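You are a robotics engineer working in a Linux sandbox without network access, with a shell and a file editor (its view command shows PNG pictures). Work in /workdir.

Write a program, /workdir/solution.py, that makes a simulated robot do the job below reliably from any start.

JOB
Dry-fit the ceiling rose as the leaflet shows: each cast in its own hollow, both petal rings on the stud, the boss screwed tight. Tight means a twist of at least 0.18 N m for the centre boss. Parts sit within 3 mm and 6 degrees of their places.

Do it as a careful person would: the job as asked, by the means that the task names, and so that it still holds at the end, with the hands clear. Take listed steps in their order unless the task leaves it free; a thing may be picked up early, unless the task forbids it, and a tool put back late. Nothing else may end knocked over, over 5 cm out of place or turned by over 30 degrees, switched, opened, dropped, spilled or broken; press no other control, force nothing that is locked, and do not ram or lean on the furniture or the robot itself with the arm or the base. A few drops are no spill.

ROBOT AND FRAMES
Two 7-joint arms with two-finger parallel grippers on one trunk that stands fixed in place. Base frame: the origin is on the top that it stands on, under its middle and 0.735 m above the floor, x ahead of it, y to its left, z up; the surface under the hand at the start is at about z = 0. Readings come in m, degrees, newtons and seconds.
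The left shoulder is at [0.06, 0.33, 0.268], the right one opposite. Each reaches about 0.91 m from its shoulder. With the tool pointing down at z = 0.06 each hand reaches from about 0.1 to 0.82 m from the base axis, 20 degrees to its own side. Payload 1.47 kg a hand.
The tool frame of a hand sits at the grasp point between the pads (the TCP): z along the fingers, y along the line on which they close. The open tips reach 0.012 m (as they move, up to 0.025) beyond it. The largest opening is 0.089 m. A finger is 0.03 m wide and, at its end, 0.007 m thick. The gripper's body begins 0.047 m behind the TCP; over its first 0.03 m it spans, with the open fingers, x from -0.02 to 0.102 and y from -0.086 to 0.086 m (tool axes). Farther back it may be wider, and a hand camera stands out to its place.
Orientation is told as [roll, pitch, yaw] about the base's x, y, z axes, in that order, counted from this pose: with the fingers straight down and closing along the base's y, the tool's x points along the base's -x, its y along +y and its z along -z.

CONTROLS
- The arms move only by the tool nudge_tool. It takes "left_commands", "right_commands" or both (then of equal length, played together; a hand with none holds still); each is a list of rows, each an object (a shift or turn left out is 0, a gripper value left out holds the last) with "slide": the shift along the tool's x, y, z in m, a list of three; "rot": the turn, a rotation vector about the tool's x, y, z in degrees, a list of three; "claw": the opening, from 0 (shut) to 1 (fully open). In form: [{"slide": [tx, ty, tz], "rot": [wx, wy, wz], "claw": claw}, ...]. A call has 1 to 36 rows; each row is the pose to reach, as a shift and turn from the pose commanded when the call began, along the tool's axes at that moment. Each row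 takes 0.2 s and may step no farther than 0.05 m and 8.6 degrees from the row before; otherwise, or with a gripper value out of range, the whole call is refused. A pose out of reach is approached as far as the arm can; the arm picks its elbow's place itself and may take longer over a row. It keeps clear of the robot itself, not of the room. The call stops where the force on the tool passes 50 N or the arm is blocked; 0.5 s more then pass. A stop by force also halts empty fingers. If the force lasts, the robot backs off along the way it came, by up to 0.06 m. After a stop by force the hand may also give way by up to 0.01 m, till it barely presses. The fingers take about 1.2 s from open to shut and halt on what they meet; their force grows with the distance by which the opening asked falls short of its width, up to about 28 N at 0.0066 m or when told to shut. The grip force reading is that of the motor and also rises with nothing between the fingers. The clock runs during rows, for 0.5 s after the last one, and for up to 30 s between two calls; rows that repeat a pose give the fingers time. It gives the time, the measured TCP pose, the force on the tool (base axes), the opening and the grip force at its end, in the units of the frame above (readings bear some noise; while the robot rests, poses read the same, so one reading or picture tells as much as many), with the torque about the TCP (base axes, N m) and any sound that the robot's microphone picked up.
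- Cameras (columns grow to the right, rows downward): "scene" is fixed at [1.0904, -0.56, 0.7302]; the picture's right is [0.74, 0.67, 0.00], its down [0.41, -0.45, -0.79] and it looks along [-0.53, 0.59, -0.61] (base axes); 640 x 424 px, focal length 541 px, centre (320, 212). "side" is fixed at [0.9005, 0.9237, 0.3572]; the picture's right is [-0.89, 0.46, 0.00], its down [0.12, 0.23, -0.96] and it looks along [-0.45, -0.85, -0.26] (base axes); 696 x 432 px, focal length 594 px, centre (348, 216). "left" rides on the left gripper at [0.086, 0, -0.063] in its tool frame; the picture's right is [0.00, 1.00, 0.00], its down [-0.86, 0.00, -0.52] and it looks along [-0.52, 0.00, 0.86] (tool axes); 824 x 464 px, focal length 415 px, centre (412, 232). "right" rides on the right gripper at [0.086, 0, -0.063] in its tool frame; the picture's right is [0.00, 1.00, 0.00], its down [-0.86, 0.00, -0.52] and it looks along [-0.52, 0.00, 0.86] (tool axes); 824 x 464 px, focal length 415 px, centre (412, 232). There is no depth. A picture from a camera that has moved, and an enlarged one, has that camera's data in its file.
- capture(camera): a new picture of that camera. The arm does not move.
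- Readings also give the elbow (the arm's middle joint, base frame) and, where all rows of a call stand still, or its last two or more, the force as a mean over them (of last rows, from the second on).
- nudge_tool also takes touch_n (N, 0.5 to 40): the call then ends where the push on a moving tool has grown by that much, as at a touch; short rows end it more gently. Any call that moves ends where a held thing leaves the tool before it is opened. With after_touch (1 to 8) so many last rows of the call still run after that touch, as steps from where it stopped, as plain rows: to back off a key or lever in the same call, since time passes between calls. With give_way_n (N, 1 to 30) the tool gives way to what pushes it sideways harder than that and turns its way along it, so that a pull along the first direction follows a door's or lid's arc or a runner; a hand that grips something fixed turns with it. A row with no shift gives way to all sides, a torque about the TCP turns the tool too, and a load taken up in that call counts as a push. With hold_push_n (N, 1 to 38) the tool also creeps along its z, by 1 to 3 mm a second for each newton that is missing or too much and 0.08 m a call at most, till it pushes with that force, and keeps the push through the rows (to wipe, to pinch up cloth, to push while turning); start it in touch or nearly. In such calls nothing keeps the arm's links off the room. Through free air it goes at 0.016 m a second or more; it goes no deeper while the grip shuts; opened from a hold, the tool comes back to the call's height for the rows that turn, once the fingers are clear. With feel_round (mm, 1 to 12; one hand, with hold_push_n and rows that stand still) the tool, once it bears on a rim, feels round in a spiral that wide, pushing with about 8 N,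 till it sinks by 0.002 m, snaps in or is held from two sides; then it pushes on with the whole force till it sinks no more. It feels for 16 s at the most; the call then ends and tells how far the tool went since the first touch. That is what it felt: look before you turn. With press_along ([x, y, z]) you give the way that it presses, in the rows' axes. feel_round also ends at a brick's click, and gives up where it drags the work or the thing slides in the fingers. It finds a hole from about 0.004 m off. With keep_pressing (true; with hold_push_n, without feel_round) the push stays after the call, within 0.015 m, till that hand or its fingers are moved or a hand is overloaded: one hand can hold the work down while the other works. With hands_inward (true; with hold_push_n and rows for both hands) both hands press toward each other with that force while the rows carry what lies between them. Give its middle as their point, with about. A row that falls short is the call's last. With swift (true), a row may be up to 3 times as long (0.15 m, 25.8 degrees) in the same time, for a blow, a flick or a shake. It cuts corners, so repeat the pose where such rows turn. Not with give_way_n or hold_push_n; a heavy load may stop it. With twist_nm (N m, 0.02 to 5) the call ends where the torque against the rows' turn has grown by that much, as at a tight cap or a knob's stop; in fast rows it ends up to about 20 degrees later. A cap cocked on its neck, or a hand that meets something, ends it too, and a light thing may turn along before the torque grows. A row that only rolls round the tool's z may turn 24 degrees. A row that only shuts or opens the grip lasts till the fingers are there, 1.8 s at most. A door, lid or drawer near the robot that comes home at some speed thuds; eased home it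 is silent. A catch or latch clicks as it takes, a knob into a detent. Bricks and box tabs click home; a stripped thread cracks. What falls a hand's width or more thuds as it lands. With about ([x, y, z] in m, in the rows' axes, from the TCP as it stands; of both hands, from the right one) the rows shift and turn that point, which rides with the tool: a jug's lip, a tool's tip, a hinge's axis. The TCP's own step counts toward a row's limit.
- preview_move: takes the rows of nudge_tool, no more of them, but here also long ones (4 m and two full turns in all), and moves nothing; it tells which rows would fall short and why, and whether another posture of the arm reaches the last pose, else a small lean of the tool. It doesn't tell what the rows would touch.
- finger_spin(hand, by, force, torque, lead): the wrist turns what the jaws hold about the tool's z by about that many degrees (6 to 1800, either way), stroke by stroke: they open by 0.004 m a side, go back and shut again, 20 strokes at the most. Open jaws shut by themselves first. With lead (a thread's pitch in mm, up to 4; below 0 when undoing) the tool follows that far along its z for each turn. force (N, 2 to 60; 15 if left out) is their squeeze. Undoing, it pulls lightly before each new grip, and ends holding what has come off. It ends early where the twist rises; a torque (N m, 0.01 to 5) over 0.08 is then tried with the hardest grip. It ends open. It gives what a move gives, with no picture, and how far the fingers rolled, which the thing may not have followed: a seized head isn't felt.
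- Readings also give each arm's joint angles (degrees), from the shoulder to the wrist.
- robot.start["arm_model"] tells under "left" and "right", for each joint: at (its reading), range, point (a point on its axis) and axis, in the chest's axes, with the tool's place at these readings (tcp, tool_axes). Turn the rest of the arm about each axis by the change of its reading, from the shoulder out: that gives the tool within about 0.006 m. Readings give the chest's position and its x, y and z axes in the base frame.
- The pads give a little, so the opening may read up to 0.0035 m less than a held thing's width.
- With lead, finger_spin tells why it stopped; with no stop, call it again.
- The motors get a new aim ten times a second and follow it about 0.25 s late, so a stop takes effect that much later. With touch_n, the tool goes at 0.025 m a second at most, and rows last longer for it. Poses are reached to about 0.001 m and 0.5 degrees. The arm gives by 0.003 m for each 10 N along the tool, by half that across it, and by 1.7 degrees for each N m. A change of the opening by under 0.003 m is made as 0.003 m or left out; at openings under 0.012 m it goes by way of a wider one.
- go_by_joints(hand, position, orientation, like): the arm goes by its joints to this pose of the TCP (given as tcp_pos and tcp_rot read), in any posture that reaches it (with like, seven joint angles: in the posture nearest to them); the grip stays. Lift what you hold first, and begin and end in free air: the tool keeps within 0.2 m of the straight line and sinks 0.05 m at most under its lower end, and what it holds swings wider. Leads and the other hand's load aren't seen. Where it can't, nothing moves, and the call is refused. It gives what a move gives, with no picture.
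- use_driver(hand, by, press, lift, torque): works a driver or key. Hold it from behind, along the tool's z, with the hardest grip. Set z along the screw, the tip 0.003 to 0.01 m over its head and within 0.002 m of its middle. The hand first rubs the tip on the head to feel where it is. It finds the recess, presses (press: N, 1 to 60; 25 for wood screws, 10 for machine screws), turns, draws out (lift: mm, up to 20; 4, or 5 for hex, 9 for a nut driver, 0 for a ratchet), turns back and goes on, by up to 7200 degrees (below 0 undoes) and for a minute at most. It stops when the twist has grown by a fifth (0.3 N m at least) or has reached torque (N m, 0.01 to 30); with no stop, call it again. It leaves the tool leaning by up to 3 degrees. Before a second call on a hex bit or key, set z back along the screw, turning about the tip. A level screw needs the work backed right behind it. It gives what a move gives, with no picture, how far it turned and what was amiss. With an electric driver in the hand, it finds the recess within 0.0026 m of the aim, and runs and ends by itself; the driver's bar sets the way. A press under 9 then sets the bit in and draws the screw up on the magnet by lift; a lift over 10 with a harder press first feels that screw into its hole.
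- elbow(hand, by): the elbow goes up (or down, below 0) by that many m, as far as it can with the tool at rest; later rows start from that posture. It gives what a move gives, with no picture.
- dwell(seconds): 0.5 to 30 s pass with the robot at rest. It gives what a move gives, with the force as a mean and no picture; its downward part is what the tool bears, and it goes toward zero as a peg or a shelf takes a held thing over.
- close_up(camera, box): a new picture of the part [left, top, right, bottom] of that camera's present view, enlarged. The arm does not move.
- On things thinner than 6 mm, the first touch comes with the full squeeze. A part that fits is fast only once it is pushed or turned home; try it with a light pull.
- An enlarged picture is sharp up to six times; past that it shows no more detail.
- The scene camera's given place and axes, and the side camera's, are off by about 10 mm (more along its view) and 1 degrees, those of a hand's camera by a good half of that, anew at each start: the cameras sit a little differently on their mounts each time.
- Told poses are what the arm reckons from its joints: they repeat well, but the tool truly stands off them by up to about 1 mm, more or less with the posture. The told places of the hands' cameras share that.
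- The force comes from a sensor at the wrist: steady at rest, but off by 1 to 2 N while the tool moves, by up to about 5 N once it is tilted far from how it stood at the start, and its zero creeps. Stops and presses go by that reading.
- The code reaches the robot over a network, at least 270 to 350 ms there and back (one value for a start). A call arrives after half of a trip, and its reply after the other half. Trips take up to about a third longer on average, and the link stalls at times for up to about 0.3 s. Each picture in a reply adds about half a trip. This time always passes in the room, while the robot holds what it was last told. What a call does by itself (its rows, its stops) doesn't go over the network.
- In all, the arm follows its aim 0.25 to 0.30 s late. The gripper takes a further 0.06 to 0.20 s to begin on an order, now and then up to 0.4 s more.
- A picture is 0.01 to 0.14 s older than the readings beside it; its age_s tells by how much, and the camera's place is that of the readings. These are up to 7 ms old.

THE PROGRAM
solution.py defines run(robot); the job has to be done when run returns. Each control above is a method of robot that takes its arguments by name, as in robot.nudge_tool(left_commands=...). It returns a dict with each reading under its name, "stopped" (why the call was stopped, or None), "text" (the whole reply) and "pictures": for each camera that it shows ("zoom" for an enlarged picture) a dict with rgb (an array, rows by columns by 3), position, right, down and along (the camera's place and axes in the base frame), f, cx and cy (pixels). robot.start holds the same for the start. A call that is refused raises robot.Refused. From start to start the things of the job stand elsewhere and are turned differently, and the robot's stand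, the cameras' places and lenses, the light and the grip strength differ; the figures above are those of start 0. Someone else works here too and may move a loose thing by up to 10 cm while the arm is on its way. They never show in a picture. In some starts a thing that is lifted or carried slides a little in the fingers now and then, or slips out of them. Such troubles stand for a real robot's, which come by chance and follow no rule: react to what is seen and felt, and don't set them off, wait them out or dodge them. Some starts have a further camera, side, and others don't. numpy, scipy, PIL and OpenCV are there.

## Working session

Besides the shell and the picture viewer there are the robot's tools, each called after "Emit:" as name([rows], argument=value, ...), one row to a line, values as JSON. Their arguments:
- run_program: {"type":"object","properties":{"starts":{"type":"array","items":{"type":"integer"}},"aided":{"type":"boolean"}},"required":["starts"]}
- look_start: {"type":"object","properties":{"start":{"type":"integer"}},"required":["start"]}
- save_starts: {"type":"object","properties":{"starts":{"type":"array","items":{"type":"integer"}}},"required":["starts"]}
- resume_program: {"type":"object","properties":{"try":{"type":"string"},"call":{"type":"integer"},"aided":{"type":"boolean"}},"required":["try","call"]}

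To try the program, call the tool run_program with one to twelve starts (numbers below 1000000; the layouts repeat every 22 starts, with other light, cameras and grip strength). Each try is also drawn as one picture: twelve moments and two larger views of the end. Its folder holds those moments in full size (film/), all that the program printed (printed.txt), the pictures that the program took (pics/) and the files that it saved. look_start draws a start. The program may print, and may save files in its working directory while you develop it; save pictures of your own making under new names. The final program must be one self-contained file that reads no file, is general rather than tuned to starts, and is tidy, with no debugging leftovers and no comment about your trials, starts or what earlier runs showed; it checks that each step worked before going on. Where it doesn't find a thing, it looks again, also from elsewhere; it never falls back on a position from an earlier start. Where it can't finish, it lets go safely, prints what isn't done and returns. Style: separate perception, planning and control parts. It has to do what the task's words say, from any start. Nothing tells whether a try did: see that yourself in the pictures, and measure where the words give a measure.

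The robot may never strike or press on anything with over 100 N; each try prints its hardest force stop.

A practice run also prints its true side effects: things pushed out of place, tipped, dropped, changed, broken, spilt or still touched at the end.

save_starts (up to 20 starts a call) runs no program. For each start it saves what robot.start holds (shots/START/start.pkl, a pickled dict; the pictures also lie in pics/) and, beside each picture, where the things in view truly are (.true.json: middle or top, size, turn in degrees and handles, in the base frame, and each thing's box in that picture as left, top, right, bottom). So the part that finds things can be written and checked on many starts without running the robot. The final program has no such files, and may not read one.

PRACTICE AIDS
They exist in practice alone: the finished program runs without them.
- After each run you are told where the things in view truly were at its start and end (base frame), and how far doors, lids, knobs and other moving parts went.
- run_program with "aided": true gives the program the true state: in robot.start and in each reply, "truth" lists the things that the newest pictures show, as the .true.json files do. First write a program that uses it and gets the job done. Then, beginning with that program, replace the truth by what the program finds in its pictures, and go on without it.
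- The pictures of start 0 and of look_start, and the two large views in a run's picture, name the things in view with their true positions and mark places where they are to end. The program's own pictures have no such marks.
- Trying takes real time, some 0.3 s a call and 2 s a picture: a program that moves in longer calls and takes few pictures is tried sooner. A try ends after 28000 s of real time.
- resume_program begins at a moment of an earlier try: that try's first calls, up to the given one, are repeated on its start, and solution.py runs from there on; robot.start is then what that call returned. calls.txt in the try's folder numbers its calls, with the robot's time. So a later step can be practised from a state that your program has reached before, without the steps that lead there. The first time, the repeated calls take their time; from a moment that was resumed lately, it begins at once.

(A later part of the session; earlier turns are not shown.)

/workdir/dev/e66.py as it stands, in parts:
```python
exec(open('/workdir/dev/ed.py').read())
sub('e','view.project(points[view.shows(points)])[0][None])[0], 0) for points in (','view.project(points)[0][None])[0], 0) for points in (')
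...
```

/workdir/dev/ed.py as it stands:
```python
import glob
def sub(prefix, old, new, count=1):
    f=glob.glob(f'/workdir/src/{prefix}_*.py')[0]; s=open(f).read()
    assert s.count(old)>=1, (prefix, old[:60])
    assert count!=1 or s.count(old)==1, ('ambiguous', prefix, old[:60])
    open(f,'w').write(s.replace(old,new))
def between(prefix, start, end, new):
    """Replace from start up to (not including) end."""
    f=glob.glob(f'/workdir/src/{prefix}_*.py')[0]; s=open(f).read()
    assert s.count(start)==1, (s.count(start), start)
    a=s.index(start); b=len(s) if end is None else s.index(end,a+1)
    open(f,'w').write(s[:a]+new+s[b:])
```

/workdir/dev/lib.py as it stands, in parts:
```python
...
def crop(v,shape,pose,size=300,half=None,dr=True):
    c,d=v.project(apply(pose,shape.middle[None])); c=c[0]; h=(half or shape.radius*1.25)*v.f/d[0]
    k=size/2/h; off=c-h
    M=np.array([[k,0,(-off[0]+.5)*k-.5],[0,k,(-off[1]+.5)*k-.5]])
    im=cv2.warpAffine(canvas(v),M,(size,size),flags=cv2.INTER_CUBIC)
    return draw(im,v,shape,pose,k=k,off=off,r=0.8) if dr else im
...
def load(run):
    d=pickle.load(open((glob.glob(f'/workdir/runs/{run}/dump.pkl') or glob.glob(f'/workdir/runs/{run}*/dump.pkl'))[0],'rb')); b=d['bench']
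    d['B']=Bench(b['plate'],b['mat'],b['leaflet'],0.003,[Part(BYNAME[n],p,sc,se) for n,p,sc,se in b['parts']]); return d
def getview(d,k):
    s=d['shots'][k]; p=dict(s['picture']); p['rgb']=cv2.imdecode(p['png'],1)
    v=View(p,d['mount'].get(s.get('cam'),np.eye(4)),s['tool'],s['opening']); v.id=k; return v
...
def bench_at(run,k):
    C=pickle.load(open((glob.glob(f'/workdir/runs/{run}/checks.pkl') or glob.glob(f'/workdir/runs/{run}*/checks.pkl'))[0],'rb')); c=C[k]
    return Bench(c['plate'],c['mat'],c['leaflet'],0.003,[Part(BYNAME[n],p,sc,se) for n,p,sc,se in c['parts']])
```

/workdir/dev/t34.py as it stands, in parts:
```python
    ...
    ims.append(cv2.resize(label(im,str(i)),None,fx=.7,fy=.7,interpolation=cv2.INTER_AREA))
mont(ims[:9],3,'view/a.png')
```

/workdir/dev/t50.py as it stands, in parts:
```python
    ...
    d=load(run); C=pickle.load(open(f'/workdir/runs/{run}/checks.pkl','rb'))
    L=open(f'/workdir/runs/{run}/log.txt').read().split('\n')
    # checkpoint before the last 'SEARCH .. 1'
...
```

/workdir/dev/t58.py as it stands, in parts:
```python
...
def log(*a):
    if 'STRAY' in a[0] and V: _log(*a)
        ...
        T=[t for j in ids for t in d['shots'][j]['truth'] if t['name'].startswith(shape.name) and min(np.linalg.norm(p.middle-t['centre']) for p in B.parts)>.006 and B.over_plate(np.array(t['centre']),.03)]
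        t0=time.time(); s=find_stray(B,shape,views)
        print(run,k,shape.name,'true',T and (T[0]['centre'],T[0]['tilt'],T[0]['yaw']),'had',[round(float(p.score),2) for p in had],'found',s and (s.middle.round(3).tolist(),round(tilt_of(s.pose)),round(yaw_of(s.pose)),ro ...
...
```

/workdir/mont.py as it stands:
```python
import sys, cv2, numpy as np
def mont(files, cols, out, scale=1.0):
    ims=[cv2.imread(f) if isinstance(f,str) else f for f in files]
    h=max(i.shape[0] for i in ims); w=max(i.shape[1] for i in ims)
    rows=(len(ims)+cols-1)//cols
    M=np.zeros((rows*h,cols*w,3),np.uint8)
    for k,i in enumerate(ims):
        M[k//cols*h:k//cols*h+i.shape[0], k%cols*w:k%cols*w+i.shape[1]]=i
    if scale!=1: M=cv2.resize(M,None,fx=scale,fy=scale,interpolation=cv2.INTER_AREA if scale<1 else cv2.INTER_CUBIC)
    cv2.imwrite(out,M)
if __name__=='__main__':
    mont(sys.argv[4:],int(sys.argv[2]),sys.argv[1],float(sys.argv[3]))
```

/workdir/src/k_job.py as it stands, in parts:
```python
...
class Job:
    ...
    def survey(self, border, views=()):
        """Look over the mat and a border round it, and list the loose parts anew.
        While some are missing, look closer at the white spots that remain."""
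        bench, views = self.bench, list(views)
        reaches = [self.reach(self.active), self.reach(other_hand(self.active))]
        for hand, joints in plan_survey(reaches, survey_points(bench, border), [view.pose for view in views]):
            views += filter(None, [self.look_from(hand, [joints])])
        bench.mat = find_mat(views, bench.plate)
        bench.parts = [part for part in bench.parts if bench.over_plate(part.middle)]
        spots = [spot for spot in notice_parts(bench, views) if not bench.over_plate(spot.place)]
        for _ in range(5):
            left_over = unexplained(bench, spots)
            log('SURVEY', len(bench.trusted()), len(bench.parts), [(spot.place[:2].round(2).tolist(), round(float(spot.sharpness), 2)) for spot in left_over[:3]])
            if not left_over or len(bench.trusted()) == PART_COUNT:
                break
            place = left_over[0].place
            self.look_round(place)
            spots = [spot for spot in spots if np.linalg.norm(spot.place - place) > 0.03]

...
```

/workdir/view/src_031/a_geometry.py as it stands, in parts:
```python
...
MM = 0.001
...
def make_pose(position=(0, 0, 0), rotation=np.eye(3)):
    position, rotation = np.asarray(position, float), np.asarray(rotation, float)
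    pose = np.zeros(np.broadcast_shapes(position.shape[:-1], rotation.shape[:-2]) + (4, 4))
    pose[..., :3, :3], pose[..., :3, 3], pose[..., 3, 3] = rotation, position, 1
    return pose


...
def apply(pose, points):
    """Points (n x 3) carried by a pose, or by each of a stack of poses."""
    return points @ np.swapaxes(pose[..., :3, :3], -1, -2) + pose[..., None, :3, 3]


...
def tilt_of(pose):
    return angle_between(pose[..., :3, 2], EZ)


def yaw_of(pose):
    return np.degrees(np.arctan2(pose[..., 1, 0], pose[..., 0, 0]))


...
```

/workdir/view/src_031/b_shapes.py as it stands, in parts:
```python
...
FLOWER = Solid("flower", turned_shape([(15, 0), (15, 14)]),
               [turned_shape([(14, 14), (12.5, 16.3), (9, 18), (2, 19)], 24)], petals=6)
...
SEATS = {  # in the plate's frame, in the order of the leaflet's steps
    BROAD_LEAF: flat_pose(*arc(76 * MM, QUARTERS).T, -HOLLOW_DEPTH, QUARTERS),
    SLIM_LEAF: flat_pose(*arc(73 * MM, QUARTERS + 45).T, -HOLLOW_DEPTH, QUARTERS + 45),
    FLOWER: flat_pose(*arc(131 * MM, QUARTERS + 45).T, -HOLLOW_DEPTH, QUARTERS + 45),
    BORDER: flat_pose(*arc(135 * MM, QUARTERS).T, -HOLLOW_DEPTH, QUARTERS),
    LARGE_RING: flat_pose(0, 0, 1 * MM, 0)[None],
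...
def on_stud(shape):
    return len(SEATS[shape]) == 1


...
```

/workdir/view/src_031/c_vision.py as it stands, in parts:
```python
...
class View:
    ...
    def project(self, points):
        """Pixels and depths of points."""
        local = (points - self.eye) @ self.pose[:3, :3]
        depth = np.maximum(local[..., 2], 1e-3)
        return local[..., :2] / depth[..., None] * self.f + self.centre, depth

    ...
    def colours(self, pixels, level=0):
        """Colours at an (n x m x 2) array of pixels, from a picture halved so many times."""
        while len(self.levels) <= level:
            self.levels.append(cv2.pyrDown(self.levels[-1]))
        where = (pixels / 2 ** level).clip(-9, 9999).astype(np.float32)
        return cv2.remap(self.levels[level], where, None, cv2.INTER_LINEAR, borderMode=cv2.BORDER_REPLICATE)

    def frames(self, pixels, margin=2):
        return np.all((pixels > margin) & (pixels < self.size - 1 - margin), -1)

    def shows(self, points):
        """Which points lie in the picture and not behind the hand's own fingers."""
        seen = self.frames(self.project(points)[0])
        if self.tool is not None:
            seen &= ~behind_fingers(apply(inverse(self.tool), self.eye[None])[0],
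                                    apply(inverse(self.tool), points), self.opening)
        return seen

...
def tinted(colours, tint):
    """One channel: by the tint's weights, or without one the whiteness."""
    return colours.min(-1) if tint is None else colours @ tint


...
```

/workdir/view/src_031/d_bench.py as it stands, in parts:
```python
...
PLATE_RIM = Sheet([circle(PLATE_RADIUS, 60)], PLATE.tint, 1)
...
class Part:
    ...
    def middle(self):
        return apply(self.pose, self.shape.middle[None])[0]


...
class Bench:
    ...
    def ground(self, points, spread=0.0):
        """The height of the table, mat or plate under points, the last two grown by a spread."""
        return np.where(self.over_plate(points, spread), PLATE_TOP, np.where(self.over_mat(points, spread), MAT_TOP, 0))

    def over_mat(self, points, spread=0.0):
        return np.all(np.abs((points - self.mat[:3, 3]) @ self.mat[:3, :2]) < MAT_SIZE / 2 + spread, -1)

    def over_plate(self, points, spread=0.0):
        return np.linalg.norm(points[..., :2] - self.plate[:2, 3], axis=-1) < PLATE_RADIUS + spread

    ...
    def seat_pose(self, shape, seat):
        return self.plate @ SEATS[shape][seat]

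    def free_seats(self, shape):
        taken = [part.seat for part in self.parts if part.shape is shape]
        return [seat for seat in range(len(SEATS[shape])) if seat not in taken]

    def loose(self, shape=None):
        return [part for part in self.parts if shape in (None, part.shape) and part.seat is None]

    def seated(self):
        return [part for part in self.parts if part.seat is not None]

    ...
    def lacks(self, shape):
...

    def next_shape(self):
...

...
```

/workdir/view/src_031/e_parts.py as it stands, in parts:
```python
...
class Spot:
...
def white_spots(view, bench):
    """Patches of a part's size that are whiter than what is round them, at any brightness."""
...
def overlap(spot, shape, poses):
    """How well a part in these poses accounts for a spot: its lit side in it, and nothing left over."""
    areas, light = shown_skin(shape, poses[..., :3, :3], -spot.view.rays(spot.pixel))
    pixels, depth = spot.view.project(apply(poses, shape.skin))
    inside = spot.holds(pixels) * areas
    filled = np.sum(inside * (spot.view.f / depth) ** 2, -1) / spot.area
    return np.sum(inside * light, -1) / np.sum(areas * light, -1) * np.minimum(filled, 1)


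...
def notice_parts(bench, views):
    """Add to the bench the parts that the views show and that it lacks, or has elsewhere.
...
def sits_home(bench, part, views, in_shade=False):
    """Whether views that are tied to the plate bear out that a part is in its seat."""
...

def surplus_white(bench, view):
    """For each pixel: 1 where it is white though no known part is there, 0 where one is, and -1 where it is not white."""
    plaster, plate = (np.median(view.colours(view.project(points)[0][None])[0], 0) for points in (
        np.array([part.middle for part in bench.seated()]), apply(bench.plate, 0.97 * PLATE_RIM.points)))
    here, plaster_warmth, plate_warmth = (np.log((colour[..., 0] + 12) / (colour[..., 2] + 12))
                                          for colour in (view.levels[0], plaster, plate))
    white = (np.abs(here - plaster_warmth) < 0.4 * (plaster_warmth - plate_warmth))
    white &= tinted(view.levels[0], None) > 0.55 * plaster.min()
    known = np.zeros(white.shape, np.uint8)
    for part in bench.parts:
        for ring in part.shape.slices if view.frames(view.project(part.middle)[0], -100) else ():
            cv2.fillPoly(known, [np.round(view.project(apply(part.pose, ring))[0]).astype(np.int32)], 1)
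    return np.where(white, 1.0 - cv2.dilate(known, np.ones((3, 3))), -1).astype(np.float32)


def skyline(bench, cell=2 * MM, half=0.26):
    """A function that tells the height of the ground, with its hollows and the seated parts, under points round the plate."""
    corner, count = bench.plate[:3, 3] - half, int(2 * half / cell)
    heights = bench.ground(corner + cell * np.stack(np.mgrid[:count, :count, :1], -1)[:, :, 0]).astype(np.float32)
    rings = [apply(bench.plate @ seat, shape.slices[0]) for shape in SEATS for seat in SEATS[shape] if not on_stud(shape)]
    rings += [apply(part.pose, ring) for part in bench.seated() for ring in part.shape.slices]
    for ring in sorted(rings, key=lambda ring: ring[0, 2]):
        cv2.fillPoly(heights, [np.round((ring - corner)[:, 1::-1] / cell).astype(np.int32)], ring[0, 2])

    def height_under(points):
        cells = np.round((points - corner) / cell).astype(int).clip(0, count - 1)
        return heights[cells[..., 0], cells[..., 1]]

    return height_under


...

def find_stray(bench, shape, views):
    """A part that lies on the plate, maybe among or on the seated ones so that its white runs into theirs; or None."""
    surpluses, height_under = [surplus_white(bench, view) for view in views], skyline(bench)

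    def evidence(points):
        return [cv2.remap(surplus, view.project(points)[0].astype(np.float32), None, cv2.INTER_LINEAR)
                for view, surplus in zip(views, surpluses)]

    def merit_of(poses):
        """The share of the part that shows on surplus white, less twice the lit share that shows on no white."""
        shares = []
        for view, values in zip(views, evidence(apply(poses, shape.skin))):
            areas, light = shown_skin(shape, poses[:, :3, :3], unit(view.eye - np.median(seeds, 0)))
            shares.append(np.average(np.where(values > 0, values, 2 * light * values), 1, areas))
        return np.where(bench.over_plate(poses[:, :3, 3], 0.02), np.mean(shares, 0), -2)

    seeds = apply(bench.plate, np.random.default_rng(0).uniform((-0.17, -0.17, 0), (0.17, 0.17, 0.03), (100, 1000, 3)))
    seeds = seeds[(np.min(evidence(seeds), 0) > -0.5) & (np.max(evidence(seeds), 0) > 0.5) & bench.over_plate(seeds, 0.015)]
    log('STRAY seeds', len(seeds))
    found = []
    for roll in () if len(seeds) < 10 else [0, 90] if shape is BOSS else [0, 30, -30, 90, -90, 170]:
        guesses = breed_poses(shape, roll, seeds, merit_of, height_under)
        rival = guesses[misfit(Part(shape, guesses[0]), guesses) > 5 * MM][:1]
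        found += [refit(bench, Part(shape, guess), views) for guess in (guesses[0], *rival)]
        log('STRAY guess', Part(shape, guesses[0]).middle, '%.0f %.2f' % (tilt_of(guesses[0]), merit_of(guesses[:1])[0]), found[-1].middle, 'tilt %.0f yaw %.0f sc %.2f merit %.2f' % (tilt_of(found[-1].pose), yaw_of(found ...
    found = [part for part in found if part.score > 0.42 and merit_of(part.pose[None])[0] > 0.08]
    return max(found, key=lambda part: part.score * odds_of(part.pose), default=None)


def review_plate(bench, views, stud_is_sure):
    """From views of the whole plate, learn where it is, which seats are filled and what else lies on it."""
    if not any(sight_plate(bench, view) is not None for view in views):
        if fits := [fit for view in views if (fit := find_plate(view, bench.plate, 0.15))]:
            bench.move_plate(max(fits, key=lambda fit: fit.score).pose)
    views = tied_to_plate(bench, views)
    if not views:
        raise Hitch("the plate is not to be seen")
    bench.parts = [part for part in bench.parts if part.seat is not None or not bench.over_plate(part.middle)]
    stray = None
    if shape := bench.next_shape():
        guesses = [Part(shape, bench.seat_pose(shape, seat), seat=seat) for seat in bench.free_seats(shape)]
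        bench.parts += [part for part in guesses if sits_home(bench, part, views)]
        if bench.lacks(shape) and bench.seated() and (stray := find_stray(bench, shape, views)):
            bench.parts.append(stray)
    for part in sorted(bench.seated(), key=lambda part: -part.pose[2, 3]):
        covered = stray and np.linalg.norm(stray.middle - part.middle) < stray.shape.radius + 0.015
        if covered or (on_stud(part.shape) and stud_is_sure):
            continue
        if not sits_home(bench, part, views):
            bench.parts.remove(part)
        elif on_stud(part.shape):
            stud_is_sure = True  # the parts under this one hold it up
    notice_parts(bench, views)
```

```bash
cd /workdir && python dev/t58.py '03[01]*' > view/t58_before.txt 2>&1; cut -c1-200 view/t58_before.txt; python - <<'E'
exec(open('/workdir/dev/ed.py').read())
between('e','''    plaster, plate = (np.median(''','''    white &= tinted''','''    skin = np.vstack([apply(part.pose, part.shape.skin) for part in bench.parts])
    plaster = np.median(view.colours(view.project(skin[view.shows(skin)])[0][None])[0], 0)
    warmth, plaster_warmth = (np.log((colour[..., 0] + 12) / (colour[..., 2] + 12)) for colour in (view.levels[0], plaster))
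    white = np.abs(warmth - plaster_warmth) < 0.165
''')
between('e','''def skyline(''','''    for ring in sorted(rings''','''def skyline(bench, place, cell=2 * MM, half=0.26):
    """A function that tells the height of the ground, with its hollows and the known parts, under points round a place."""
    corner, count = place - half, int(2 * half / cell)
    heights = bench.ground(corner + cell * np.stack(np.mgrid[:count, :count, :1], -1)[:, :, 0]).astype(np.float32)
    rings = [apply(bench.plate @ seat, shape.slices[0]) for shape in SEATS for seat in SEATS[shape] if not on_stud(shape)]
    rings += [apply(part.pose, ring) for part in bench.parts for ring in part.shape.slices]
''')
between('e','''def find_stray(''','''    def evidence(points)''','''def find_stray(bench, views, place):
    """A part of the kind now due that is missing and lies round a place, among or on known ones
    so that its white runs into theirs; or None."""
    shape = bench.next_shape()
    views = [view for view in views if any(view.shows(part.middle[None]) for part in bench.parts)]
    if not (shape and bench.lacks(shape) and views):
        return None
    surpluses, height_under = [surplus_white(bench, view) for view in views], skyline(bench, place)

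    def near(points, distance):
        return (np.linalg.norm((points - place)[..., :2], axis=-1) < distance) & bench.over_mat(points, 0.02)

''')
sub('e',"return np.where(bench.over_plate(poses[:, :3, 3], 0.02), np.mean(shares, 0), -2)","return np.where(near(poses[:, :3, 3], 0.175), np.mean(shares, 0), -2)")
between('e','''    seeds = apply(bench.plate, np.random''','''    log('STRAY seeds''','''    seeds = place + np.random.default_rng(0).uniform((-0.17, -0.17, 0), (0.17, 0.17, 0.03), (100, 1000, 3))
    seeds[..., 2] += bench.ground(seeds) - place[2]
    seeds = seeds[(np.min(evidence(seeds), 0) > -0.5) & (np.max(evidence(seeds), 0) > 0.5) & near(seeds, 0.17)
                  & np.all([view.shows(seeds.reshape(-1, 3)) for view in views], 0).reshape(seeds.shape[:2])]
''')
sub('e','''    stray = None
    if shape := bench.next_shape():
        guesses = [Part(shape, bench.seat_pose(shape, seat), seat=seat) for seat in bench.free_seats(shape)]
        bench.parts += [part for part in guesses if sits_home(bench, part, views)]
        if bench.lacks(shape) and bench.seated() and (stray := find_stray(bench, shape, views)):
            bench.parts.append(stray)
''','''    if shape := bench.next_shape():
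        guesses = [Part(shape, bench.seat_pose(shape, seat), seat=seat) for seat in bench.free_seats(shape)]
        bench.parts += [part for part in guesses if sits_home(bench, part, views)]
    if stray := find_stray(bench, views, bench.plate[:3, 3]):
        bench.parts.append(stray)
''')
sub('k','''            notice_parts(bench, views)

    def search''','''            notice_parts(bench, views)
            if stray := find_stray(bench, views, place):
                bench.parts.append(stray)

    def search''')
E
sed -i 's/s=find_stray(B,shape,views)/s=find_stray(B,views,B.plate[:3,3])/' dev/t58.py;  grep -n "def shows" -A16 src/c_vision.py; python dev/t58.py '03[01]*' > view/t58_after.txt 2>&1; cut -c1-200 view/t58_after.txt
```

```text
030_start23 138 broad leaf true ([0.589, 0.054, 0.037], 0, -148.0) had [0.67] found ([0.59, 0.054, 0.036], 1, -148, 0.78) 5s
030_start23 154 broad leaf true ([0.566, 0.01, 0.037], 0, -121.0) had [0.8] found ([0.566, 0.01, 0.037], 2, -121, 0.89) 5s
030_start23 276 slim leaf true ([0.432, -0.129, 0.037], 0, -133.0) had [0.76] found ([0.433, -0.129, 0.036], 0, -133, 0.82) 4s
030_start23 292 slim leaf true ([0.432, -0.121, 0.036], 36, -147.0) had [0.46] found ([0.433, -0.121, 0.037], 37, -148, 0.79) 4s
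030_start23 375 slim leaf true ([0.519, -0.191, 0.034], 26, -166.0) had [0.65] found ([0.521, -0.191, 0.035], 25, -167, 0.83) 4s
030_start23 445 flower true ([0.598, -0.153, 0.037], 0, -69.0) had [0.83] found ([0.598, -0.154, 0.036], 0, 51, 0.79) 3s
030_start23 461 flower true ([0.578, -0.149, 0.034], 154, 170.0) had [0.83] found ([0.578, -0.149, 0.033], 155, -170, 0.92) 3s
030_start23 667 boss true [] had [] found ([0.512, -0.026, 0.044], 101, 93, 0.72) 6s
030_start25 114 broad leaf true ([0.518, -0.037, 0.043], 16, -109.0) had [0.76] found ([0.517, -0.038, 0.043], 14, -109, 0.86) 4s
030_start25 144 slim leaf true [] had [] found None 3s
030_start26 105 broad leaf true [] had [] found None 4s
030_start29 89 broad leaf true ([0.522, -0.08, 0.037], 0, -109.0) had [0.75] found ([0.522, -0.081, 0.036], 0, -109, 0.76) 4s
030_start29 106 broad leaf true ([0.502, -0.121, 0.037], 9, -142.0) had [0.73] found ([0.502, -0.122, 0.037], 8, -142, 0.87) 4s
030_start29 122 broad leaf true ([0.493, -0.144, 0.036], 9, -79.0) had [0.79] found ([0.493, -0.144, 0.036], 9, -79, 0.87) 4s
030_start29 138 broad leaf true ([0.493, -0.146, 0.036], 8, -79.0) had [0.77] found ([0.493, -0.146, 0.036], 7, -79, 0.87) 4s
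030_start29 154 broad leaf true ([0.493, -0.153, 0.038], 9, -75.0) had [0.73] found ([0.493, -0.154, 0.038], 9, -76, 0.89) 4s
030_start29 226 slim leaf true ([0.559, 0.008, 0.037], 0, 39.0) had [0.8] found ([0.559, 0.007, 0.037], 3, 39, 0.92) 4s
030_start29 392 beaded border true ([0.532, -0.025, 0.037], 180, -68.0) had [] found ([0.533, -0.026, 0.036], 178, -69, 0.79) 9s
030_start29 440 beaded border true ([0.615, -0.06, 0.031], 180, -1.0) had [0.84] found ([0.616, -0.061, 0.031], 175, -1, 0.86) 8s
030_start32 90 broad leaf true ([0.384, -0.06, 0.037], 0, -179.0) had [0.68] found ([0.384, -0.059, 0.037], 3, -179, 0.74) 4s
030_start32 130 broad leaf true ([0.434, -0.028, 0.037], 0, 179.0) had [0.71] found ([0.435, -0.028, 0.038], 6, 180, 0.79) 4s
030_start32 172 broad leaf true ([0.489, -0.143, 0.035], 8, -103.0) had [0.77] found ([0.487, -0.143, 0.036], 6, -103, 0.83) 4s
031_start22 197 slim leaf true ([0.441, -0.01, 0.032], 132, -139.0) had [0.75] found ([0.442, -0.009, 0.032], 128, -139, 0.89) 4s
031_start24 239 flower true ([0.455, -0.189, 0.037], 0, -11.0) had [0.79] found ([0.455, -0.191, 0.04], 37, 21, 0.52) 3s
031_start27 107 broad leaf true ([0.553, -0.032, 0.037], 0, -111.0) had [0.82] found ([0.554, -0.029, 0.036], 0, -111, 0.81) 4s
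031_start27 188 broad leaf true ([0.556, 0.01, 0.037], 0, 46.0) had [0.76] found ([0.557, 0.012, 0.036], 0, 46, 0.76) 4s
031_start28 73 broad leaf true [] had [] found None 3s
031_start33 316 flower true [] had [] found None 3s
031_start33 527 beaded border true ([0.613, -0.278, 0.037], 0, -52.0) had [0.89] found ([0.612, -0.278, 0.036], 0, -52, 0.89) 8s
031_start34 86 broad leaf true ([0.512, 0.117, 0.03], 20, -133.0) had [] found ([0.511, 0.115, 0.03], 18, -133, 0.82) 4s
031_start34 536 beaded border true [] had [] found None 10s
69:    def shows(self, points):
70-        """Which points lie in the picture and not behind the hand's own fingers."""
71-        seen = self.frames(self.project(points)[0])
72-        if self.tool is not None:
73-            seen &= ~behind_fingers(apply(inverse(self.tool), self.eye[None])[0],
74-                                    apply(inverse(self.tool), points), self.opening)
75-        return seen
76-
77-    def cover(self, parts):
78-        """A mask of the pixels that these parts take up, with a rim to spare."""
79-        mask = np.zeros(self.size[::-1], np.uint8)
80-        for part in parts:
81-            pixels, depth = self.project(apply(part.pose, part.shape.skin))
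82-            for pixel, radius in zip(pixels[depth > 0.03], 4.5 * MM * self.f / depth[depth > 0.03]):
83-                cv2.circle(mask, np.round(pixel).astype(int), int(radius), 1, -1)
84-        return mask
85-
030_start23 138 broad leaf true ([0.589, 0.054, 0.037], 0, -148.0) had [0.67] found ([0.59, 0.054, 0.037], 2, -148, 0.91) 5s
030_start23 154 broad leaf true ([0.566, 0.01, 0.037], 0, -121.0) had [0.8] found ([0.566, 0.01, 0.037], 2, -121, 0.89) 5s
030_start23 276 slim leaf true ([0.432, -0.129, 0.037], 0, -133.0) had [0.76] found ([0.433, -0.129, 0.037], 2, -133, 0.89) 4s
030_start23 292 slim leaf true ([0.432, -0.121, 0.036], 36, -147.0) had [0.46] found ([0.433, -0.121, 0.036], 36, -148, 0.8) 4s
030_start23 375 slim leaf true ([0.519, -0.191, 0.034], 26, -166.0) had [0.65] found ([0.521, -0.191, 0.035], 25, -167, 0.83) 4s
030_start23 445 flower true ([0.598, -0.153, 0.037], 0, -69.0) had [0.83] found ([0.598, -0.154, 0.036], 2, -129, 0.89) 3s
030_start23 461 flower true ([0.578, -0.149, 0.034], 154, 170.0) had [0.83] found ([0.578, -0.149, 0.033], 155, -44, 0.92) 3s
030_start23 667 boss true [] had [] found ([0.513, -0.026, 0.045], 95, 91, 0.73) 6s
030_start25 114 broad leaf true ([0.518, -0.037, 0.043], 16, -109.0) had [0.76] found ([0.517, -0.038, 0.043], 13, -109, 0.86) 4s
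030_start25 144 slim leaf true [] had [] found None 0s
030_start26 105 broad leaf true [] had [] found None 0s
030_start29 89 broad leaf true ([0.522, -0.08, 0.037], 0, -109.0) had [0.75] found ([0.522, -0.081, 0.036], 0, -109, 0.76) 5s
030_start29 106 broad leaf true ([0.502, -0.121, 0.037], 9, -142.0) had [0.73] found ([0.502, -0.122, 0.037], 8, -142, 0.87) 4s
030_start29 122 broad leaf true ([0.493, -0.144, 0.036], 9, -79.0) had [0.79] found ([0.493, -0.144, 0.036], 9, -79, 0.87) 4s
030_start29 138 broad leaf true ([0.493, -0.146, 0.036], 8, -79.0) had [0.77] found ([0.493, -0.146, 0.036], 7, -79, 0.86) 5s
030_start29 154 broad leaf true ([0.493, -0.153, 0.038], 9, -75.0) had [0.73] found ([0.493, -0.154, 0.038], 9, -76, 0.89) 5s
030_start29 226 slim leaf true ([0.559, 0.008, 0.037], 0, 39.0) had [0.8] found ([0.559, 0.007, 0.037], 3, 39, 0.91) 4s
030_start29 392 beaded border true ([0.532, -0.025, 0.037], 180, -68.0) had [] found ([0.533, -0.026, 0.036], 178, -69, 0.79) 9s
030_start29 440 beaded border true ([0.615, -0.06, 0.031], 180, -1.0) had [0.84] found ([0.616, -0.061, 0.031], 175, -1, 0.86) 9s
030_start32 90 broad leaf true ([0.384, -0.06, 0.037], 0, -179.0) had [0.68] found ([0.384, -0.059, 0.037], 3, -179, 0.74) 4s
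030_start32 130 broad leaf true ([0.434, -0.028, 0.037], 0, 179.0) had [0.71] found ([0.435, -0.028, 0.038], 6, 179, 0.79) 4s
030_start32 172 broad leaf true ([0.489, -0.143, 0.035], 8, -103.0) had [0.77] found ([0.487, -0.143, 0.036], 6, -103, 0.83) 4s
031_start22 197 slim leaf true ([0.441, -0.01, 0.032], 132, -139.0) had [0.75] found None 0s
031_start24 239 flower true ([0.455, -0.189, 0.037], 0, -11.0) had [0.79] found ([0.454, -0.19, 0.038], 44, 146, 0.53) 3s
031_start27 107 broad leaf true ([0.553, -0.032, 0.037], 0, -111.0) had [0.82] found ([0.554, -0.029, 0.036], 0, -111, 0.81) 5s
031_start27 188 broad leaf true ([0.556, 0.01, 0.037], 0, 46.0) had [0.76] found ([0.557, 0.012, 0.036], 0, 46, 0.76) 5s
031_start28 73 broad leaf true [] had [] found None 0s
031_start33 316 flower true [] had [] found None 0s
031_start33 527 beaded border true ([0.613, -0.278, 0.037], 0, -52.0) had [0.89] found ([0.612, -0.278, 0.036], 0, -52, 0.89) 9s
031_start34 86 broad leaf true ([0.512, 0.117, 0.03], 20, -133.0) had [] found ([0.511, 0.115, 0.029], 19, -133, 0.82) 4s
031_start34 536 beaded border true [] had [] found None 9s
```

```bash
cd /workdir && cat > dev/t62.py <<'E'
exec(open('/workdir/dev/lib.py').read())
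import re
def log(*a): pass
for f in sorted(glob.glob(f'/workdir/runs/{sys.argv[1]}/log.txt')):
    run=f.split('/')[-2]; d=load(run); L=open(f).read().split('\n')
    for i,l in enumerate(L):
        if 'CHAOS' not in l or float(l.split()[-1])<=.155: continue
        shape=[s for s in SEATS if s.name in l][0]; place=np.array(l.split('[')[2].split(']')[0].split(),float); place[2]=.02
        k=[int(x.split()[-1]) for x in L[i:] if 'CHECK' in x][0]; B=bench_at(run,k)
        k0=[int(x.split()[-1]) for x in L[:i] if 'CHECK' in x][-1]; B0=bench_at(run,k0)
        ids=[int(x.split()[-2]) for x in L[i:] if ' view ' in x][:2]; views=[getview(d,j) for j in ids]
        had=[p for p in B.loose(shape) if min(np.linalg.norm(p.middle-q.middle) for q in B0.parts)>.008]
        B.lacks=lambda s:True
        fp=find_stray(B,views,place) if had else None
        B.parts=[p for p in B.parts if p not in had]
        T=[t for j in ids for t in d['shots'][j]['truth'] if t['name'].startswith(shape.name) and min(np.linalg.norm(p.middle-t['centre']) for p in B.parts)>.006]
        t0=time.time(); s=find_stray(B,views,place); F=lambda s:s and (s.middle.round(3).tolist(),round(tilt_of(s.pose)),round(yaw_of(s.pose)),round(float(s.score),2))
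        print(run[-10:],k,shape.name[:6],'true',T and (T[0]['centre'],T[0]['tilt'],T[0]['yaw']),'had',[round(float(p.score),2) for p in had],'found',F(s),'FP',F(fp),'%.0fs'%(time.time()-t0))
E
python dev/t62.py '03[01]*' | cut -c1-200
```

```text
30_start23 70 broad  true ([0.55, 0.124, 0.019], 0, 131.0) had [0.82] found ([0.55, 0.123, 0.019], 0, 132, 0.85) FP None 3s
30_start23 94 broad  true ([0.606, 0.172, 0.019], 0, 176.0) had [0.73] found ([0.571, 0.132, 0.026], 0, 157, 0.53) FP None 3s
30_start23 185 broad  true ([0.575, 0.182, 0.02], 180, -152.0) had [0.78] found None FP None 3s
30_start23 217 broad  true ([0.594, 0.114, 0.019], 0, -162.0) had [0.87] found ([0.595, 0.114, 0.019], 0, -162, 0.89) FP None 3s
30_start23 259 slim l true ([0.548, 0.257, 0.019], 0, -134.0) had [0.82] found ([0.548, 0.257, 0.019], 0, -134, 0.83) FP None 3s
30_start23 535 flower true ([0.56, 0.12, 0.019], 0, -164.0) had [0.78] found ([0.559, 0.119, 0.019], 0, 77, 0.79) FP None 2s
30_start23 651 boss true [] had [0.7] found None FP None 2s
30_start25 144 slim l true ([0.519, 0.13, 0.019], 90, 89.0) had [0.59] found ([0.519, 0.13, 0.02], 90, -87, 0.58) FP None 3s
30_start29 196 slim l true ([0.663, 0.233, 0.019], 0, 16.0) had [0.74] found None FP None 3s
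30_start29 346 beaded true ([0.469, -0.263, 0.019], 180, 101.0) had [0.65] found ([0.47, -0.263, 0.02], 176, 101, 0.78) FP None 6s
30_start31 120 slim l true ([0.478, 0.012, 0.019], 0, 149.0) had [0.79] found None FP None 3s
30_start31 134 slim l true ([0.566, 0.053, 0.019], 0, 164.0) had [0.57] found ([0.565, 0.052, 0.019], 0, 162, 0.59) FP None 3s
30_start32 281 slim l true ([0.754, 0.301, -0.724], 0, 86.0) had [] found None FP None 0s
31_start22 312 flower true ([0.439, -0.176, 0.038], 0, 67.0) had [] found None FP None 2s
31_start24 102 broad  true ([0.513, 0.171, 0.019], 0, -160.0) had [0.79] found ([0.513, 0.171, 0.019], 0, -161, 0.8) FP None 3s
31_start24 295 beaded true ([0.642, -0.229, 0.019], 0, 165.0) had [0.87] found ([0.642, -0.228, 0.019], 0, 165, 0.87) FP None 6s
31_start24 369 boss true [] had [0.73] found None FP None 0s
31_start27 260 slim l true ([0.591, 0.108, 0.019], 0, -94.0) had [0.84] found ([0.592, 0.11, 0.019], 0, -95, 0.86) FP None 3s
31_start27 342 flower true ([0.567, -0.377, 0.019], 180, -149.0) had [] found ([0.566, -0.377, 0.029], 26, 49, 0.57) FP None 2s
31_start28 102 broad  true ([0.455, 0.023, 0.019], 0, -121.0) had [0.65] found ([0.455, 0.025, 0.019], 0, -121, 0.66) FP None 3s
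31_start28 184 slim l true ([0.337, 0.042, 0.019], 0, -170.0) had [0.63] found None FP None 3s
31_start30 239 flower true ([0.578, -0.167, 0.019], 0, -26.0) had [0.72] found ([0.579, -0.166, 0.019], 0, 34, 0.74) FP None 3s
31_start33 128 slim l true ([0.391, 0.071, 0.019], 0, -149.0) had [0.73] found None FP None 3s
31_start33 192 slim l true ([0.436, -0.039, 0.019], 90, -130.0) had [0.61] found ([0.436, -0.038, 0.02], 86, -130, 0.69) FP None 3s
31_start33 270 flower true ([0.865, -0.284, 0.019], 180, -43.0) had [0.8] found ([0.864, -0.284, 0.023], 137, -88, 0.51) FP None 3s
31_start33 316 flower true ([0.686, -0.112, 0.019], 180, -146.0) had [0.73] found ([0.685, -0.111, 0.018], 178, -177, 0.87) FP None 2s
31_start33 448 beaded true ([0.772, -0.207, 0.019], 0, -165.0) had [0.88] found ([0.771, -0.207, 0.019], 0, -165, 0.9) FP None 6s
31_start33 569 small  true [] had [0.82] found None FP None 3s
31_start34 86 broad  true ([0.512, 0.117, 0.03], 20, -133.0) had [] found ([0.508, 0.114, 0.032], 35, -133, 0.55) FP None 3s
31_start34 281 beaded true ([0.572, -0.254, 0.027], 22, -122.0) had [] found ([0.572, -0.254, 0.027], 21, -122, 0.74) FP None 6s
31_start35 60 broad  true ([0.528, 0.232, 0.02], 180, 136.0) had [0.76] found None FP None 3s
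31_start35 254 flower true ([0.531, -0.446, 0.019], 0, 143.0) had [0.79] found ([0.531, -0.445, 0.019], 0, -97, 0.81) FP None 2s
```

```bash
cd /workdir && cat > dev/t63.py <<'E'
exec(open('/workdir/dev/lib.py').read())
rows=[]
for run,kk,tc in (('031_start22',312,[0.439, -0.176, 0.038]),('030_start29',196,[0.663, 0.233, 0.019]),('031_start28',184,[0.337, 0.042, 0.019]),('030_start23',185,[0.575, 0.182, 0.02]),('031_start35',60,[0.528, 0.232, 0.02])):
    d=load(run); L=open(f'/workdir/runs/{run}/log.txt').read().split('\n'); j=[i for i,l in enumerate(L) if l.endswith(f'CHECK {kk}')][0]; i=max(i for i in range(j) if 'CHAOS' in L[i])
    l=L[i]; place=np.array(l.split('[')[2].split(']')[0].split(),float); place[2]=.02
    B=bench_at(run,kk); views=[getview(d,int(x.split()[-2])) for x in L[i:] if ' view ' in x][:2] if 0 else [getview(d,j) for j in [int(x.split()[-2]) for x in L[i:] if ' view ' in x][:2]]
    B.parts=[p for p in B.parts if np.linalg.norm(p.middle-tc)>.008]; B.lacks=lambda s:True
    print(run); s=find_stray(B,views,place); ims=[]
    for v in views:
        S=surplus_white(B,v); pose=make_pose(np.array(tc)-[0,0,.01]); a=crop(v,FLOWER,pose,200,.06,False)
        lv=v.levels[0].copy(); v.levels[0]=np.repeat((S[...,None]+1)*127,3,2); b=crop(v,FLOWER,pose,200,.06,False); v.levels[0]=lv; ims+=[a,b]
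    rows.append(np.hstack(ims))
cv2.imwrite('view/a.png',np.vstack(rows))
E
python dev/t63.py | cut -c1-200
```

```text
031_start22
   STRAY seeds 780
   STRAY guess [ 0.2985 -0.1601  0.0233] 34 0.99 [ 0.3032 -0.1602  0.0271] tilt 40 yaw -38 sc 0.20 merit 0.99
   STRAY guess [ 0.2943 -0.1617  0.0163] 43 1.00 [ 0.2924 -0.1541  0.0169] tilt 40 yaw -48 sc 0.21 merit -2.00
   STRAY guess [ 0.2945 -0.2004  0.0166] 43 1.00 [ 0.292  -0.1546  0.0168] tilt 39 yaw 84 sc 0.19 merit -2.00
   STRAY guess [ 0.2925 -0.1977  0.0175] 57 0.92 [ 0.2944 -0.1657  0.0175] tilt 44 yaw -76 sc 0.16 merit 0.98
   STRAY guess [ 0.2926 -0.1657  0.0178] 55 0.93 [ 0.2936 -0.1731  0.0172] tilt 46 yaw 103 sc 0.20 merit 0.98
   STRAY guess [ 0.3053 -0.1635  0.027 ] 146 0.96 [ 0.3038 -0.156   0.0298] tilt 143 yaw 65 sc 0.26 merit -2.00
030_start29
   STRAY seeds 8814
   STRAY guess [0.5741 0.1836 0.0205] 8 0.94 [0.5721 0.1828 0.0192] tilt 0 yaw 61 sc 0.08 merit 0.90
   STRAY guess [0.5739 0.1835 0.0203] 7 0.93 [0.5726 0.1802 0.0192] tilt 0 yaw -127 sc 0.08 merit 0.83
   STRAY guess [0.5732 0.1851 0.0202] 5 0.92 [0.5773 0.1833 0.0192] tilt 0 yaw -142 sc 0.08 merit 0.84
   STRAY guess [0.573  0.1843 0.0207] 89 0.96 [0.5721 0.182  0.0202] tilt 88 yaw -130 sc 0.10 merit 0.83
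   STRAY guess [0.5761 0.1815 0.02  ] 86 0.96 [0.5723 0.181  0.0193] tilt 89 yaw -130 sc 0.09 merit 0.92
   STRAY guess [0.5754 0.1853 0.0204] 168 0.91 [0.5745 0.1855 0.0206] tilt 156 yaw -149 sc 0.09 merit 0.89
031_start28
   STRAY seeds 317
   STRAY guess [ 0.2897 -0.0738  0.0337] 6 0.02 [ 0.2896 -0.0762  0.0312] tilt 0 yaw 59 sc 0.23 merit -0.04
   STRAY guess [ 0.2923 -0.0728  0.0356] 64 0.09 [ 0.2914 -0.0751  0.0348] tilt 59 yaw 46 sc 0.32 merit -0.04
   STRAY guess [ 0.2906 -0.0733  0.0364] 62 0.10 [ 0.2928 -0.0691  0.0324] tilt 60 yaw -172 sc 0.26 merit -0.01
   STRAY guess [ 0.2904 -0.0785  0.0363] 111 0.14 [ 0.2908 -0.0678  0.0335] tilt 116 yaw -140 sc 0.27 merit 0.06
   STRAY guess [ 0.2881 -0.0675  0.0335] 109 0.13 [ 0.2927 -0.0724  0.0343] tilt 71 yaw -144 sc 0.29 merit 0.03
   STRAY guess [ 0.2916 -0.0651  0.0304] 137 0.04 [ 0.2927 -0.0666  0.0309] tilt 137 yaw -159 sc 0.30 merit 0.05
030_start23
   STRAY seeds 1799
   STRAY guess [0.5762 0.1849 0.0283] 31 0.83 [0.5734 0.186  0.0263] tilt 22 yaw -152 sc 0.27 merit 0.71
   STRAY guess [0.5763 0.1838 0.0299] 39 0.86 [0.5736 0.1846 0.0287] tilt 24 yaw -148 sc 0.25 merit 0.71
   STRAY guess [0.5813 0.1828 0.0337] 41 0.87 [0.5783 0.1872 0.0307] tilt 30 yaw 51 sc 0.19 merit 0.65
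   STRAY guess [0.5803 0.1816 0.0291] 123 0.91 [0.5815 0.1825 0.0296] tilt 122 yaw 43 sc 0.13 merit 0.87
   STRAY guess [0.576  0.18   0.0288] 124 0.85 [0.5781 0.1762 0.0305] tilt 104 yaw -145 sc 0.21 merit 0.76
   STRAY guess [0.5813 0.1825 0.0251] 146 0.89 [0.5749 0.1821 0.0235] tilt 156 yaw 39 sc 0.35 merit 0.73
031_start35
   STRAY seeds 2054
   STRAY guess [0.5298 0.2346 0.0283] 28 0.91 [0.526  0.2398 0.0261] tilt 20 yaw 137 sc 0.25 merit 0.74
   STRAY guess [0.5263 0.2329 0.0325] 56 0.99 [0.5293 0.2355 0.0303] tilt 28 yaw 116 sc 0.23 merit 0.85
   STRAY guess [0.5296 0.2329 0.0309] 38 0.96 [0.526  0.2302 0.0329] tilt 56 yaw -60 sc 0.22 merit 0.89
   STRAY guess [0.5257 0.2293 0.0292] 124 0.98 [0.5278 0.2318 0.0272] tilt 132 yaw -47 sc 0.25 merit 0.94
   STRAY guess [0.5246 0.2307 0.0295] 123 0.98 [0.5227 0.2297 0.031 ] tilt 109 yaw 127 sc 0.26 merit 0.88
   STRAY guess [0.5286 0.2299 0.0254] 140 0.98 [0.5274 0.2308 0.0288] tilt 150 yaw -60 sc 0.34 merit 0.91
```

View /workdir/view/a.png

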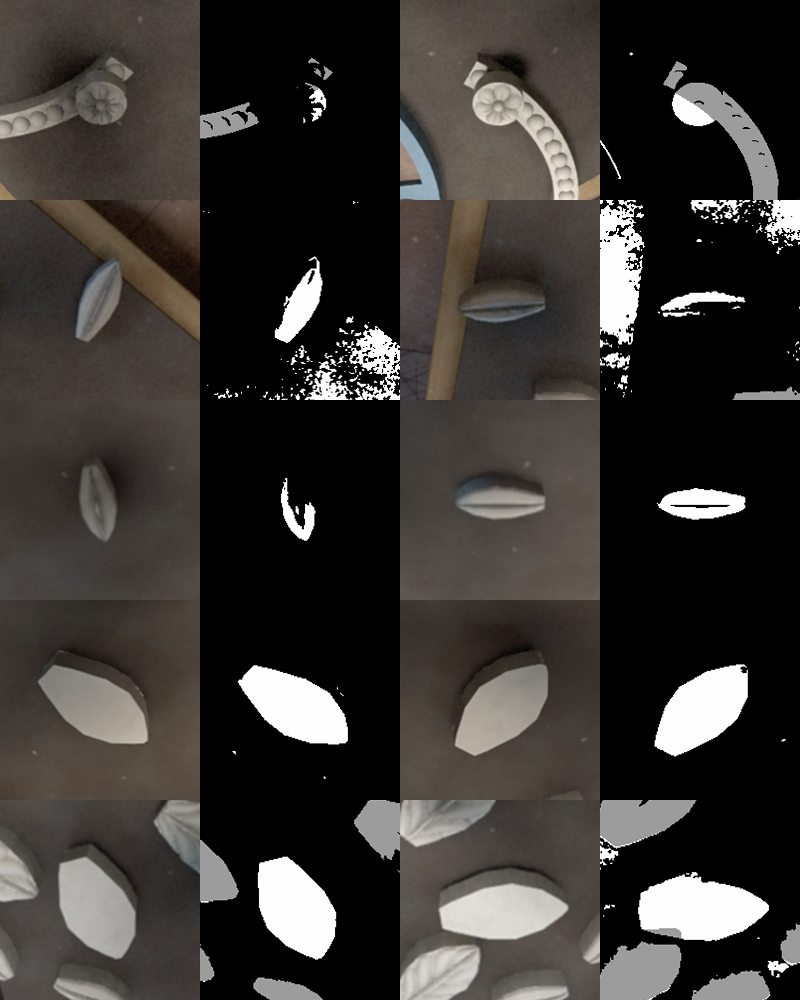

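```bash
cd /workdir && python - <<'E'
exec(open('/workdir/dev/ed.py').read())
between('e','''def surplus_white(''','''def skyline(''','''def white_on_plate(bench, view):
    """The pixels that have the colour of the seated parts rather than that of the plate."""
    plaster, plate = (np.median(view.colours(view.project(points)[0][None])[0], 0) for points in (
        np.array([part.middle for part in bench.seated()]), apply(bench.plate, 0.97 * PLATE_RIM.points)))
    here, plaster_warmth, plate_warmth = (np.log((colour[..., 0] + 12) / (colour[..., 2] + 12))
                                          for colour in (view.levels[0], plaster, plate))
    bright = tinted(view.levels[0], None) > 0.55 * plaster.min()
    return bright & (np.abs(here - plaster_warmth) < 0.4 * (plaster_warmth - plate_warmth))


def filled(view, outlines):
    mask = np.zeros(view.size[::-1], np.uint8)
    for outline in outlines:
        cv2.fillPoly(mask, [np.round(outline).astype(np.int32)], 1)
    return mask


def surplus_white(bench, view, on_plate):
    """For each pixel: 1 where it is white though no known part is there, 0 where one is, -1 where it is not white."""
    white = white_on_plate(bench, view) if on_plate else filled(view, [spot.outline for spot in white_spots(view, bench)])
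    near = [part for part in bench.parts if view.frames(view.project(part.middle)[0], -100)]
    known = filled(view, [view.project(apply(part.pose, ring))[0] for part in near for ring in part.shape.slices])
    return np.where(white, 1.0 - cv2.dilate(known, np.ones((3, 3))), -1).astype(np.float32)


''')
between('e','''    shape = bench.next_shape()
    views = [view for view in views if any(''','''    def near(points''','''    shape, on_plate = bench.next_shape(), bench.over_plate(place)
    if not (shape and bench.lacks(shape) and views) or (on_plate and not bench.seated()):
        return None
    surpluses, height_under = [surplus_white(bench, view, on_plate) for view in views], skyline(bench, place)

''')
sub('e',"""& near(seeds, 0.17)
                  & np.all([view.shows(seeds.reshape(-1, 3)) for view in views], 0).reshape(seeds.shape[:2])]""","""& near(seeds, 0.17)]""")
sub('e',"        filled = np.sum(inside","        full = np.sum(inside") if 0 else None
E
sed -i 's/def filled(view, outlines)/def painted(view, outlines)/; s/else filled(view, \[spot/else painted(view, [spot/; s/known = filled(view/known = painted(view/' src/e_parts.py
python dev/t62.py '03[01]*' | cut -c1-200
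```

```text
30_start23 70 broad  true ([0.55, 0.124, 0.019], 0, 131.0) had [0.82] found ([0.55, 0.123, 0.019], 0, 132, 0.85) FP None 4s
30_start23 94 broad  true ([0.606, 0.172, 0.019], 0, 176.0) had [0.73] found ([0.571, 0.132, 0.02], 179, 157, 0.97) FP None 3s
30_start23 185 broad  true ([0.575, 0.182, 0.02], 180, -152.0) had [0.78] found None FP None 4s
30_start23 217 broad  true ([0.594, 0.114, 0.019], 0, -162.0) had [0.87] found ([0.595, 0.114, 0.019], 0, -162, 0.89) FP None 4s
30_start23 259 slim l true ([0.548, 0.257, 0.019], 0, -134.0) had [0.82] found ([0.548, 0.257, 0.019], 0, -134, 0.83) FP None 3s
30_start23 535 flower true ([0.56, 0.12, 0.019], 0, -164.0) had [0.78] found ([0.559, 0.119, 0.019], 0, 77, 0.8) FP None 2s
30_start23 651 boss true [] had [0.7] found ([0.441, 0.276, 0.026], 4, 39, 0.79) FP None 2s
30_start25 144 slim l true ([0.519, 0.13, 0.019], 90, 89.0) had [0.59] found ([0.518, 0.128, 0.019], 90, 89, 0.69) FP None 3s
30_start29 196 slim l true ([0.663, 0.233, 0.019], 0, 16.0) had [0.74] found ([0.663, 0.234, 0.019], 0, 16, 0.74) FP None 3s
30_start29 346 beaded true ([0.469, -0.263, 0.019], 180, 101.0) had [0.65] found ([0.47, -0.263, 0.02], 176, 101, 0.78) FP None 6s
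30_start31 120 slim l true ([0.478, 0.012, 0.019], 0, 149.0) had [0.79] found None FP None 3s
30_start31 134 slim l true ([0.566, 0.053, 0.019], 0, 164.0) had [0.57] found ([0.565, 0.052, 0.019], 0, 162, 0.59) FP None 3s
30_start32 281 slim l true ([0.754, 0.301, -0.724], 0, 86.0) had [] found None FP None 0s
31_start22 312 flower true ([0.439, -0.176, 0.038], 0, 67.0) had [] found None FP None 2s
31_start24 102 broad  true ([0.513, 0.171, 0.019], 0, -160.0) had [0.79] found ([0.513, 0.171, 0.019], 0, -161, 0.8) FP None 3s
31_start24 295 beaded true ([0.642, -0.229, 0.019], 0, 165.0) had [0.87] found ([0.642, -0.228, 0.019], 0, 165, 0.87) FP None 7s
31_start24 369 boss true [] had [0.73] found ([0.402, 0.298, 0.024], 0, 0, 0.74) FP None 2s
31_start27 260 slim l true ([0.591, 0.108, 0.019], 0, -94.0) had [0.84] found ([0.592, 0.11, 0.019], 0, -95, 0.86) FP None 3s
31_start27 342 flower true ([0.567, -0.377, 0.019], 180, -149.0) had [] found ([0.566, -0.376, 0.029], 26, 49, 0.57) FP None 3s
31_start28 102 broad  true ([0.455, 0.023, 0.019], 0, -121.0) had [0.65] found ([0.455, 0.025, 0.019], 0, -121, 0.66) FP None 3s
31_start28 184 slim l true ([0.337, 0.042, 0.019], 0, -170.0) had [0.63] found ([0.336, 0.044, 0.019], 0, -169, 0.66) FP None 3s
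31_start30 239 flower true ([0.578, -0.167, 0.019], 0, -26.0) had [0.72] found ([0.579, -0.166, 0.019], 0, -26, 0.74) FP None 3s
31_start33 128 slim l true ([0.391, 0.071, 0.019], 0, -149.0) had [0.73] found ([0.391, 0.071, 0.019], 0, -148, 0.78) FP None 3s
31_start33 192 slim l true ([0.436, -0.039, 0.019], 90, -130.0) had [0.61] found ([0.436, -0.038, 0.02], 84, -130, 0.67) FP None 3s
31_start33 270 flower true ([0.865, -0.284, 0.019], 180, -43.0) had [0.8] found ([0.864, -0.283, 0.023], 139, -102, 0.52) FP None 2s
31_start33 316 flower true ([0.686, -0.112, 0.019], 180, -146.0) had [0.73] found ([0.685, -0.111, 0.018], 179, -37, 0.88) FP None 2s
31_start33 448 beaded true ([0.772, -0.207, 0.019], 0, -165.0) had [0.88] found ([0.771, -0.207, 0.019], 0, -165, 0.9) FP None 6s
31_start33 569 small  true [] had [0.82] found ([0.292, -0.041, 0.016], 0, 158, 0.83) FP None 3s
31_start34 86 broad  true ([0.512, 0.117, 0.03], 20, -133.0) had [] found ([0.511, 0.117, 0.032], 52, -135, 0.46) FP None 3s
31_start34 281 beaded true ([0.572, -0.254, 0.027], 22, -122.0) had [] found ([0.572, -0.254, 0.027], 21, -122, 0.74) FP None 6s
31_start35 60 broad  true ([0.528, 0.232, 0.02], 180, 136.0) had [0.76] found None FP None 3s
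31_start35 254 flower true ([0.531, -0.446, 0.019], 0, 143.0) had [0.79] found ([0.531, -0.445, 0.019], 0, -37, 0.81) FP None 3s
```

```bash
cd /workdir && sed -i 's/S=surplus_white(B,v)/S=surplus_white(B,v,False)/' dev/t63.py && python dev/t63.py | cut -c1-200 | head -8; python - <<'E'
import cv2
a=cv2.imread('/workdir/view/a.png'); cv2.imwrite('/workdir/view/a.png',a[:200])
E
```

```text
031_start22
   STRAY seeds 13
   STRAY guess [ 0.506  -0.0564  0.0468] 24 -0.20 [ 0.4945 -0.0568  0.0355] tilt 0 yaw 42 sc 0.37 merit -0.16
   STRAY guess [ 0.5042 -0.0594  0.0526] 63 -0.12 [ 0.5029 -0.0614  0.0479] tilt 61 yaw 56 sc 0.19 merit -0.22
   STRAY guess [ 0.5034 -0.0592  0.0472] 21 -0.19 [ 0.5028 -0.0585  0.0476] tilt 49 yaw -119 sc 0.19 merit -0.27
   STRAY guess [ 0.5379 -0.234   0.0426] 85 -0.05 [ 0.5366 -0.232   0.0437] tilt 103 yaw -68 sc 0.44 merit -0.15
   STRAY guess [ 0.5376 -0.2407  0.043 ] 86 -0.04 [ 0.5401 -0.2231  0.042 ] tilt 94 yaw -97 sc 0.38 merit -0.30
   STRAY guess [ 0.5044 -0.0597  0.0518] 136 -0.10 [ 0.5084 -0.0612  0.0509] tilt 145 yaw -93 sc 0.09 merit -0.20
```

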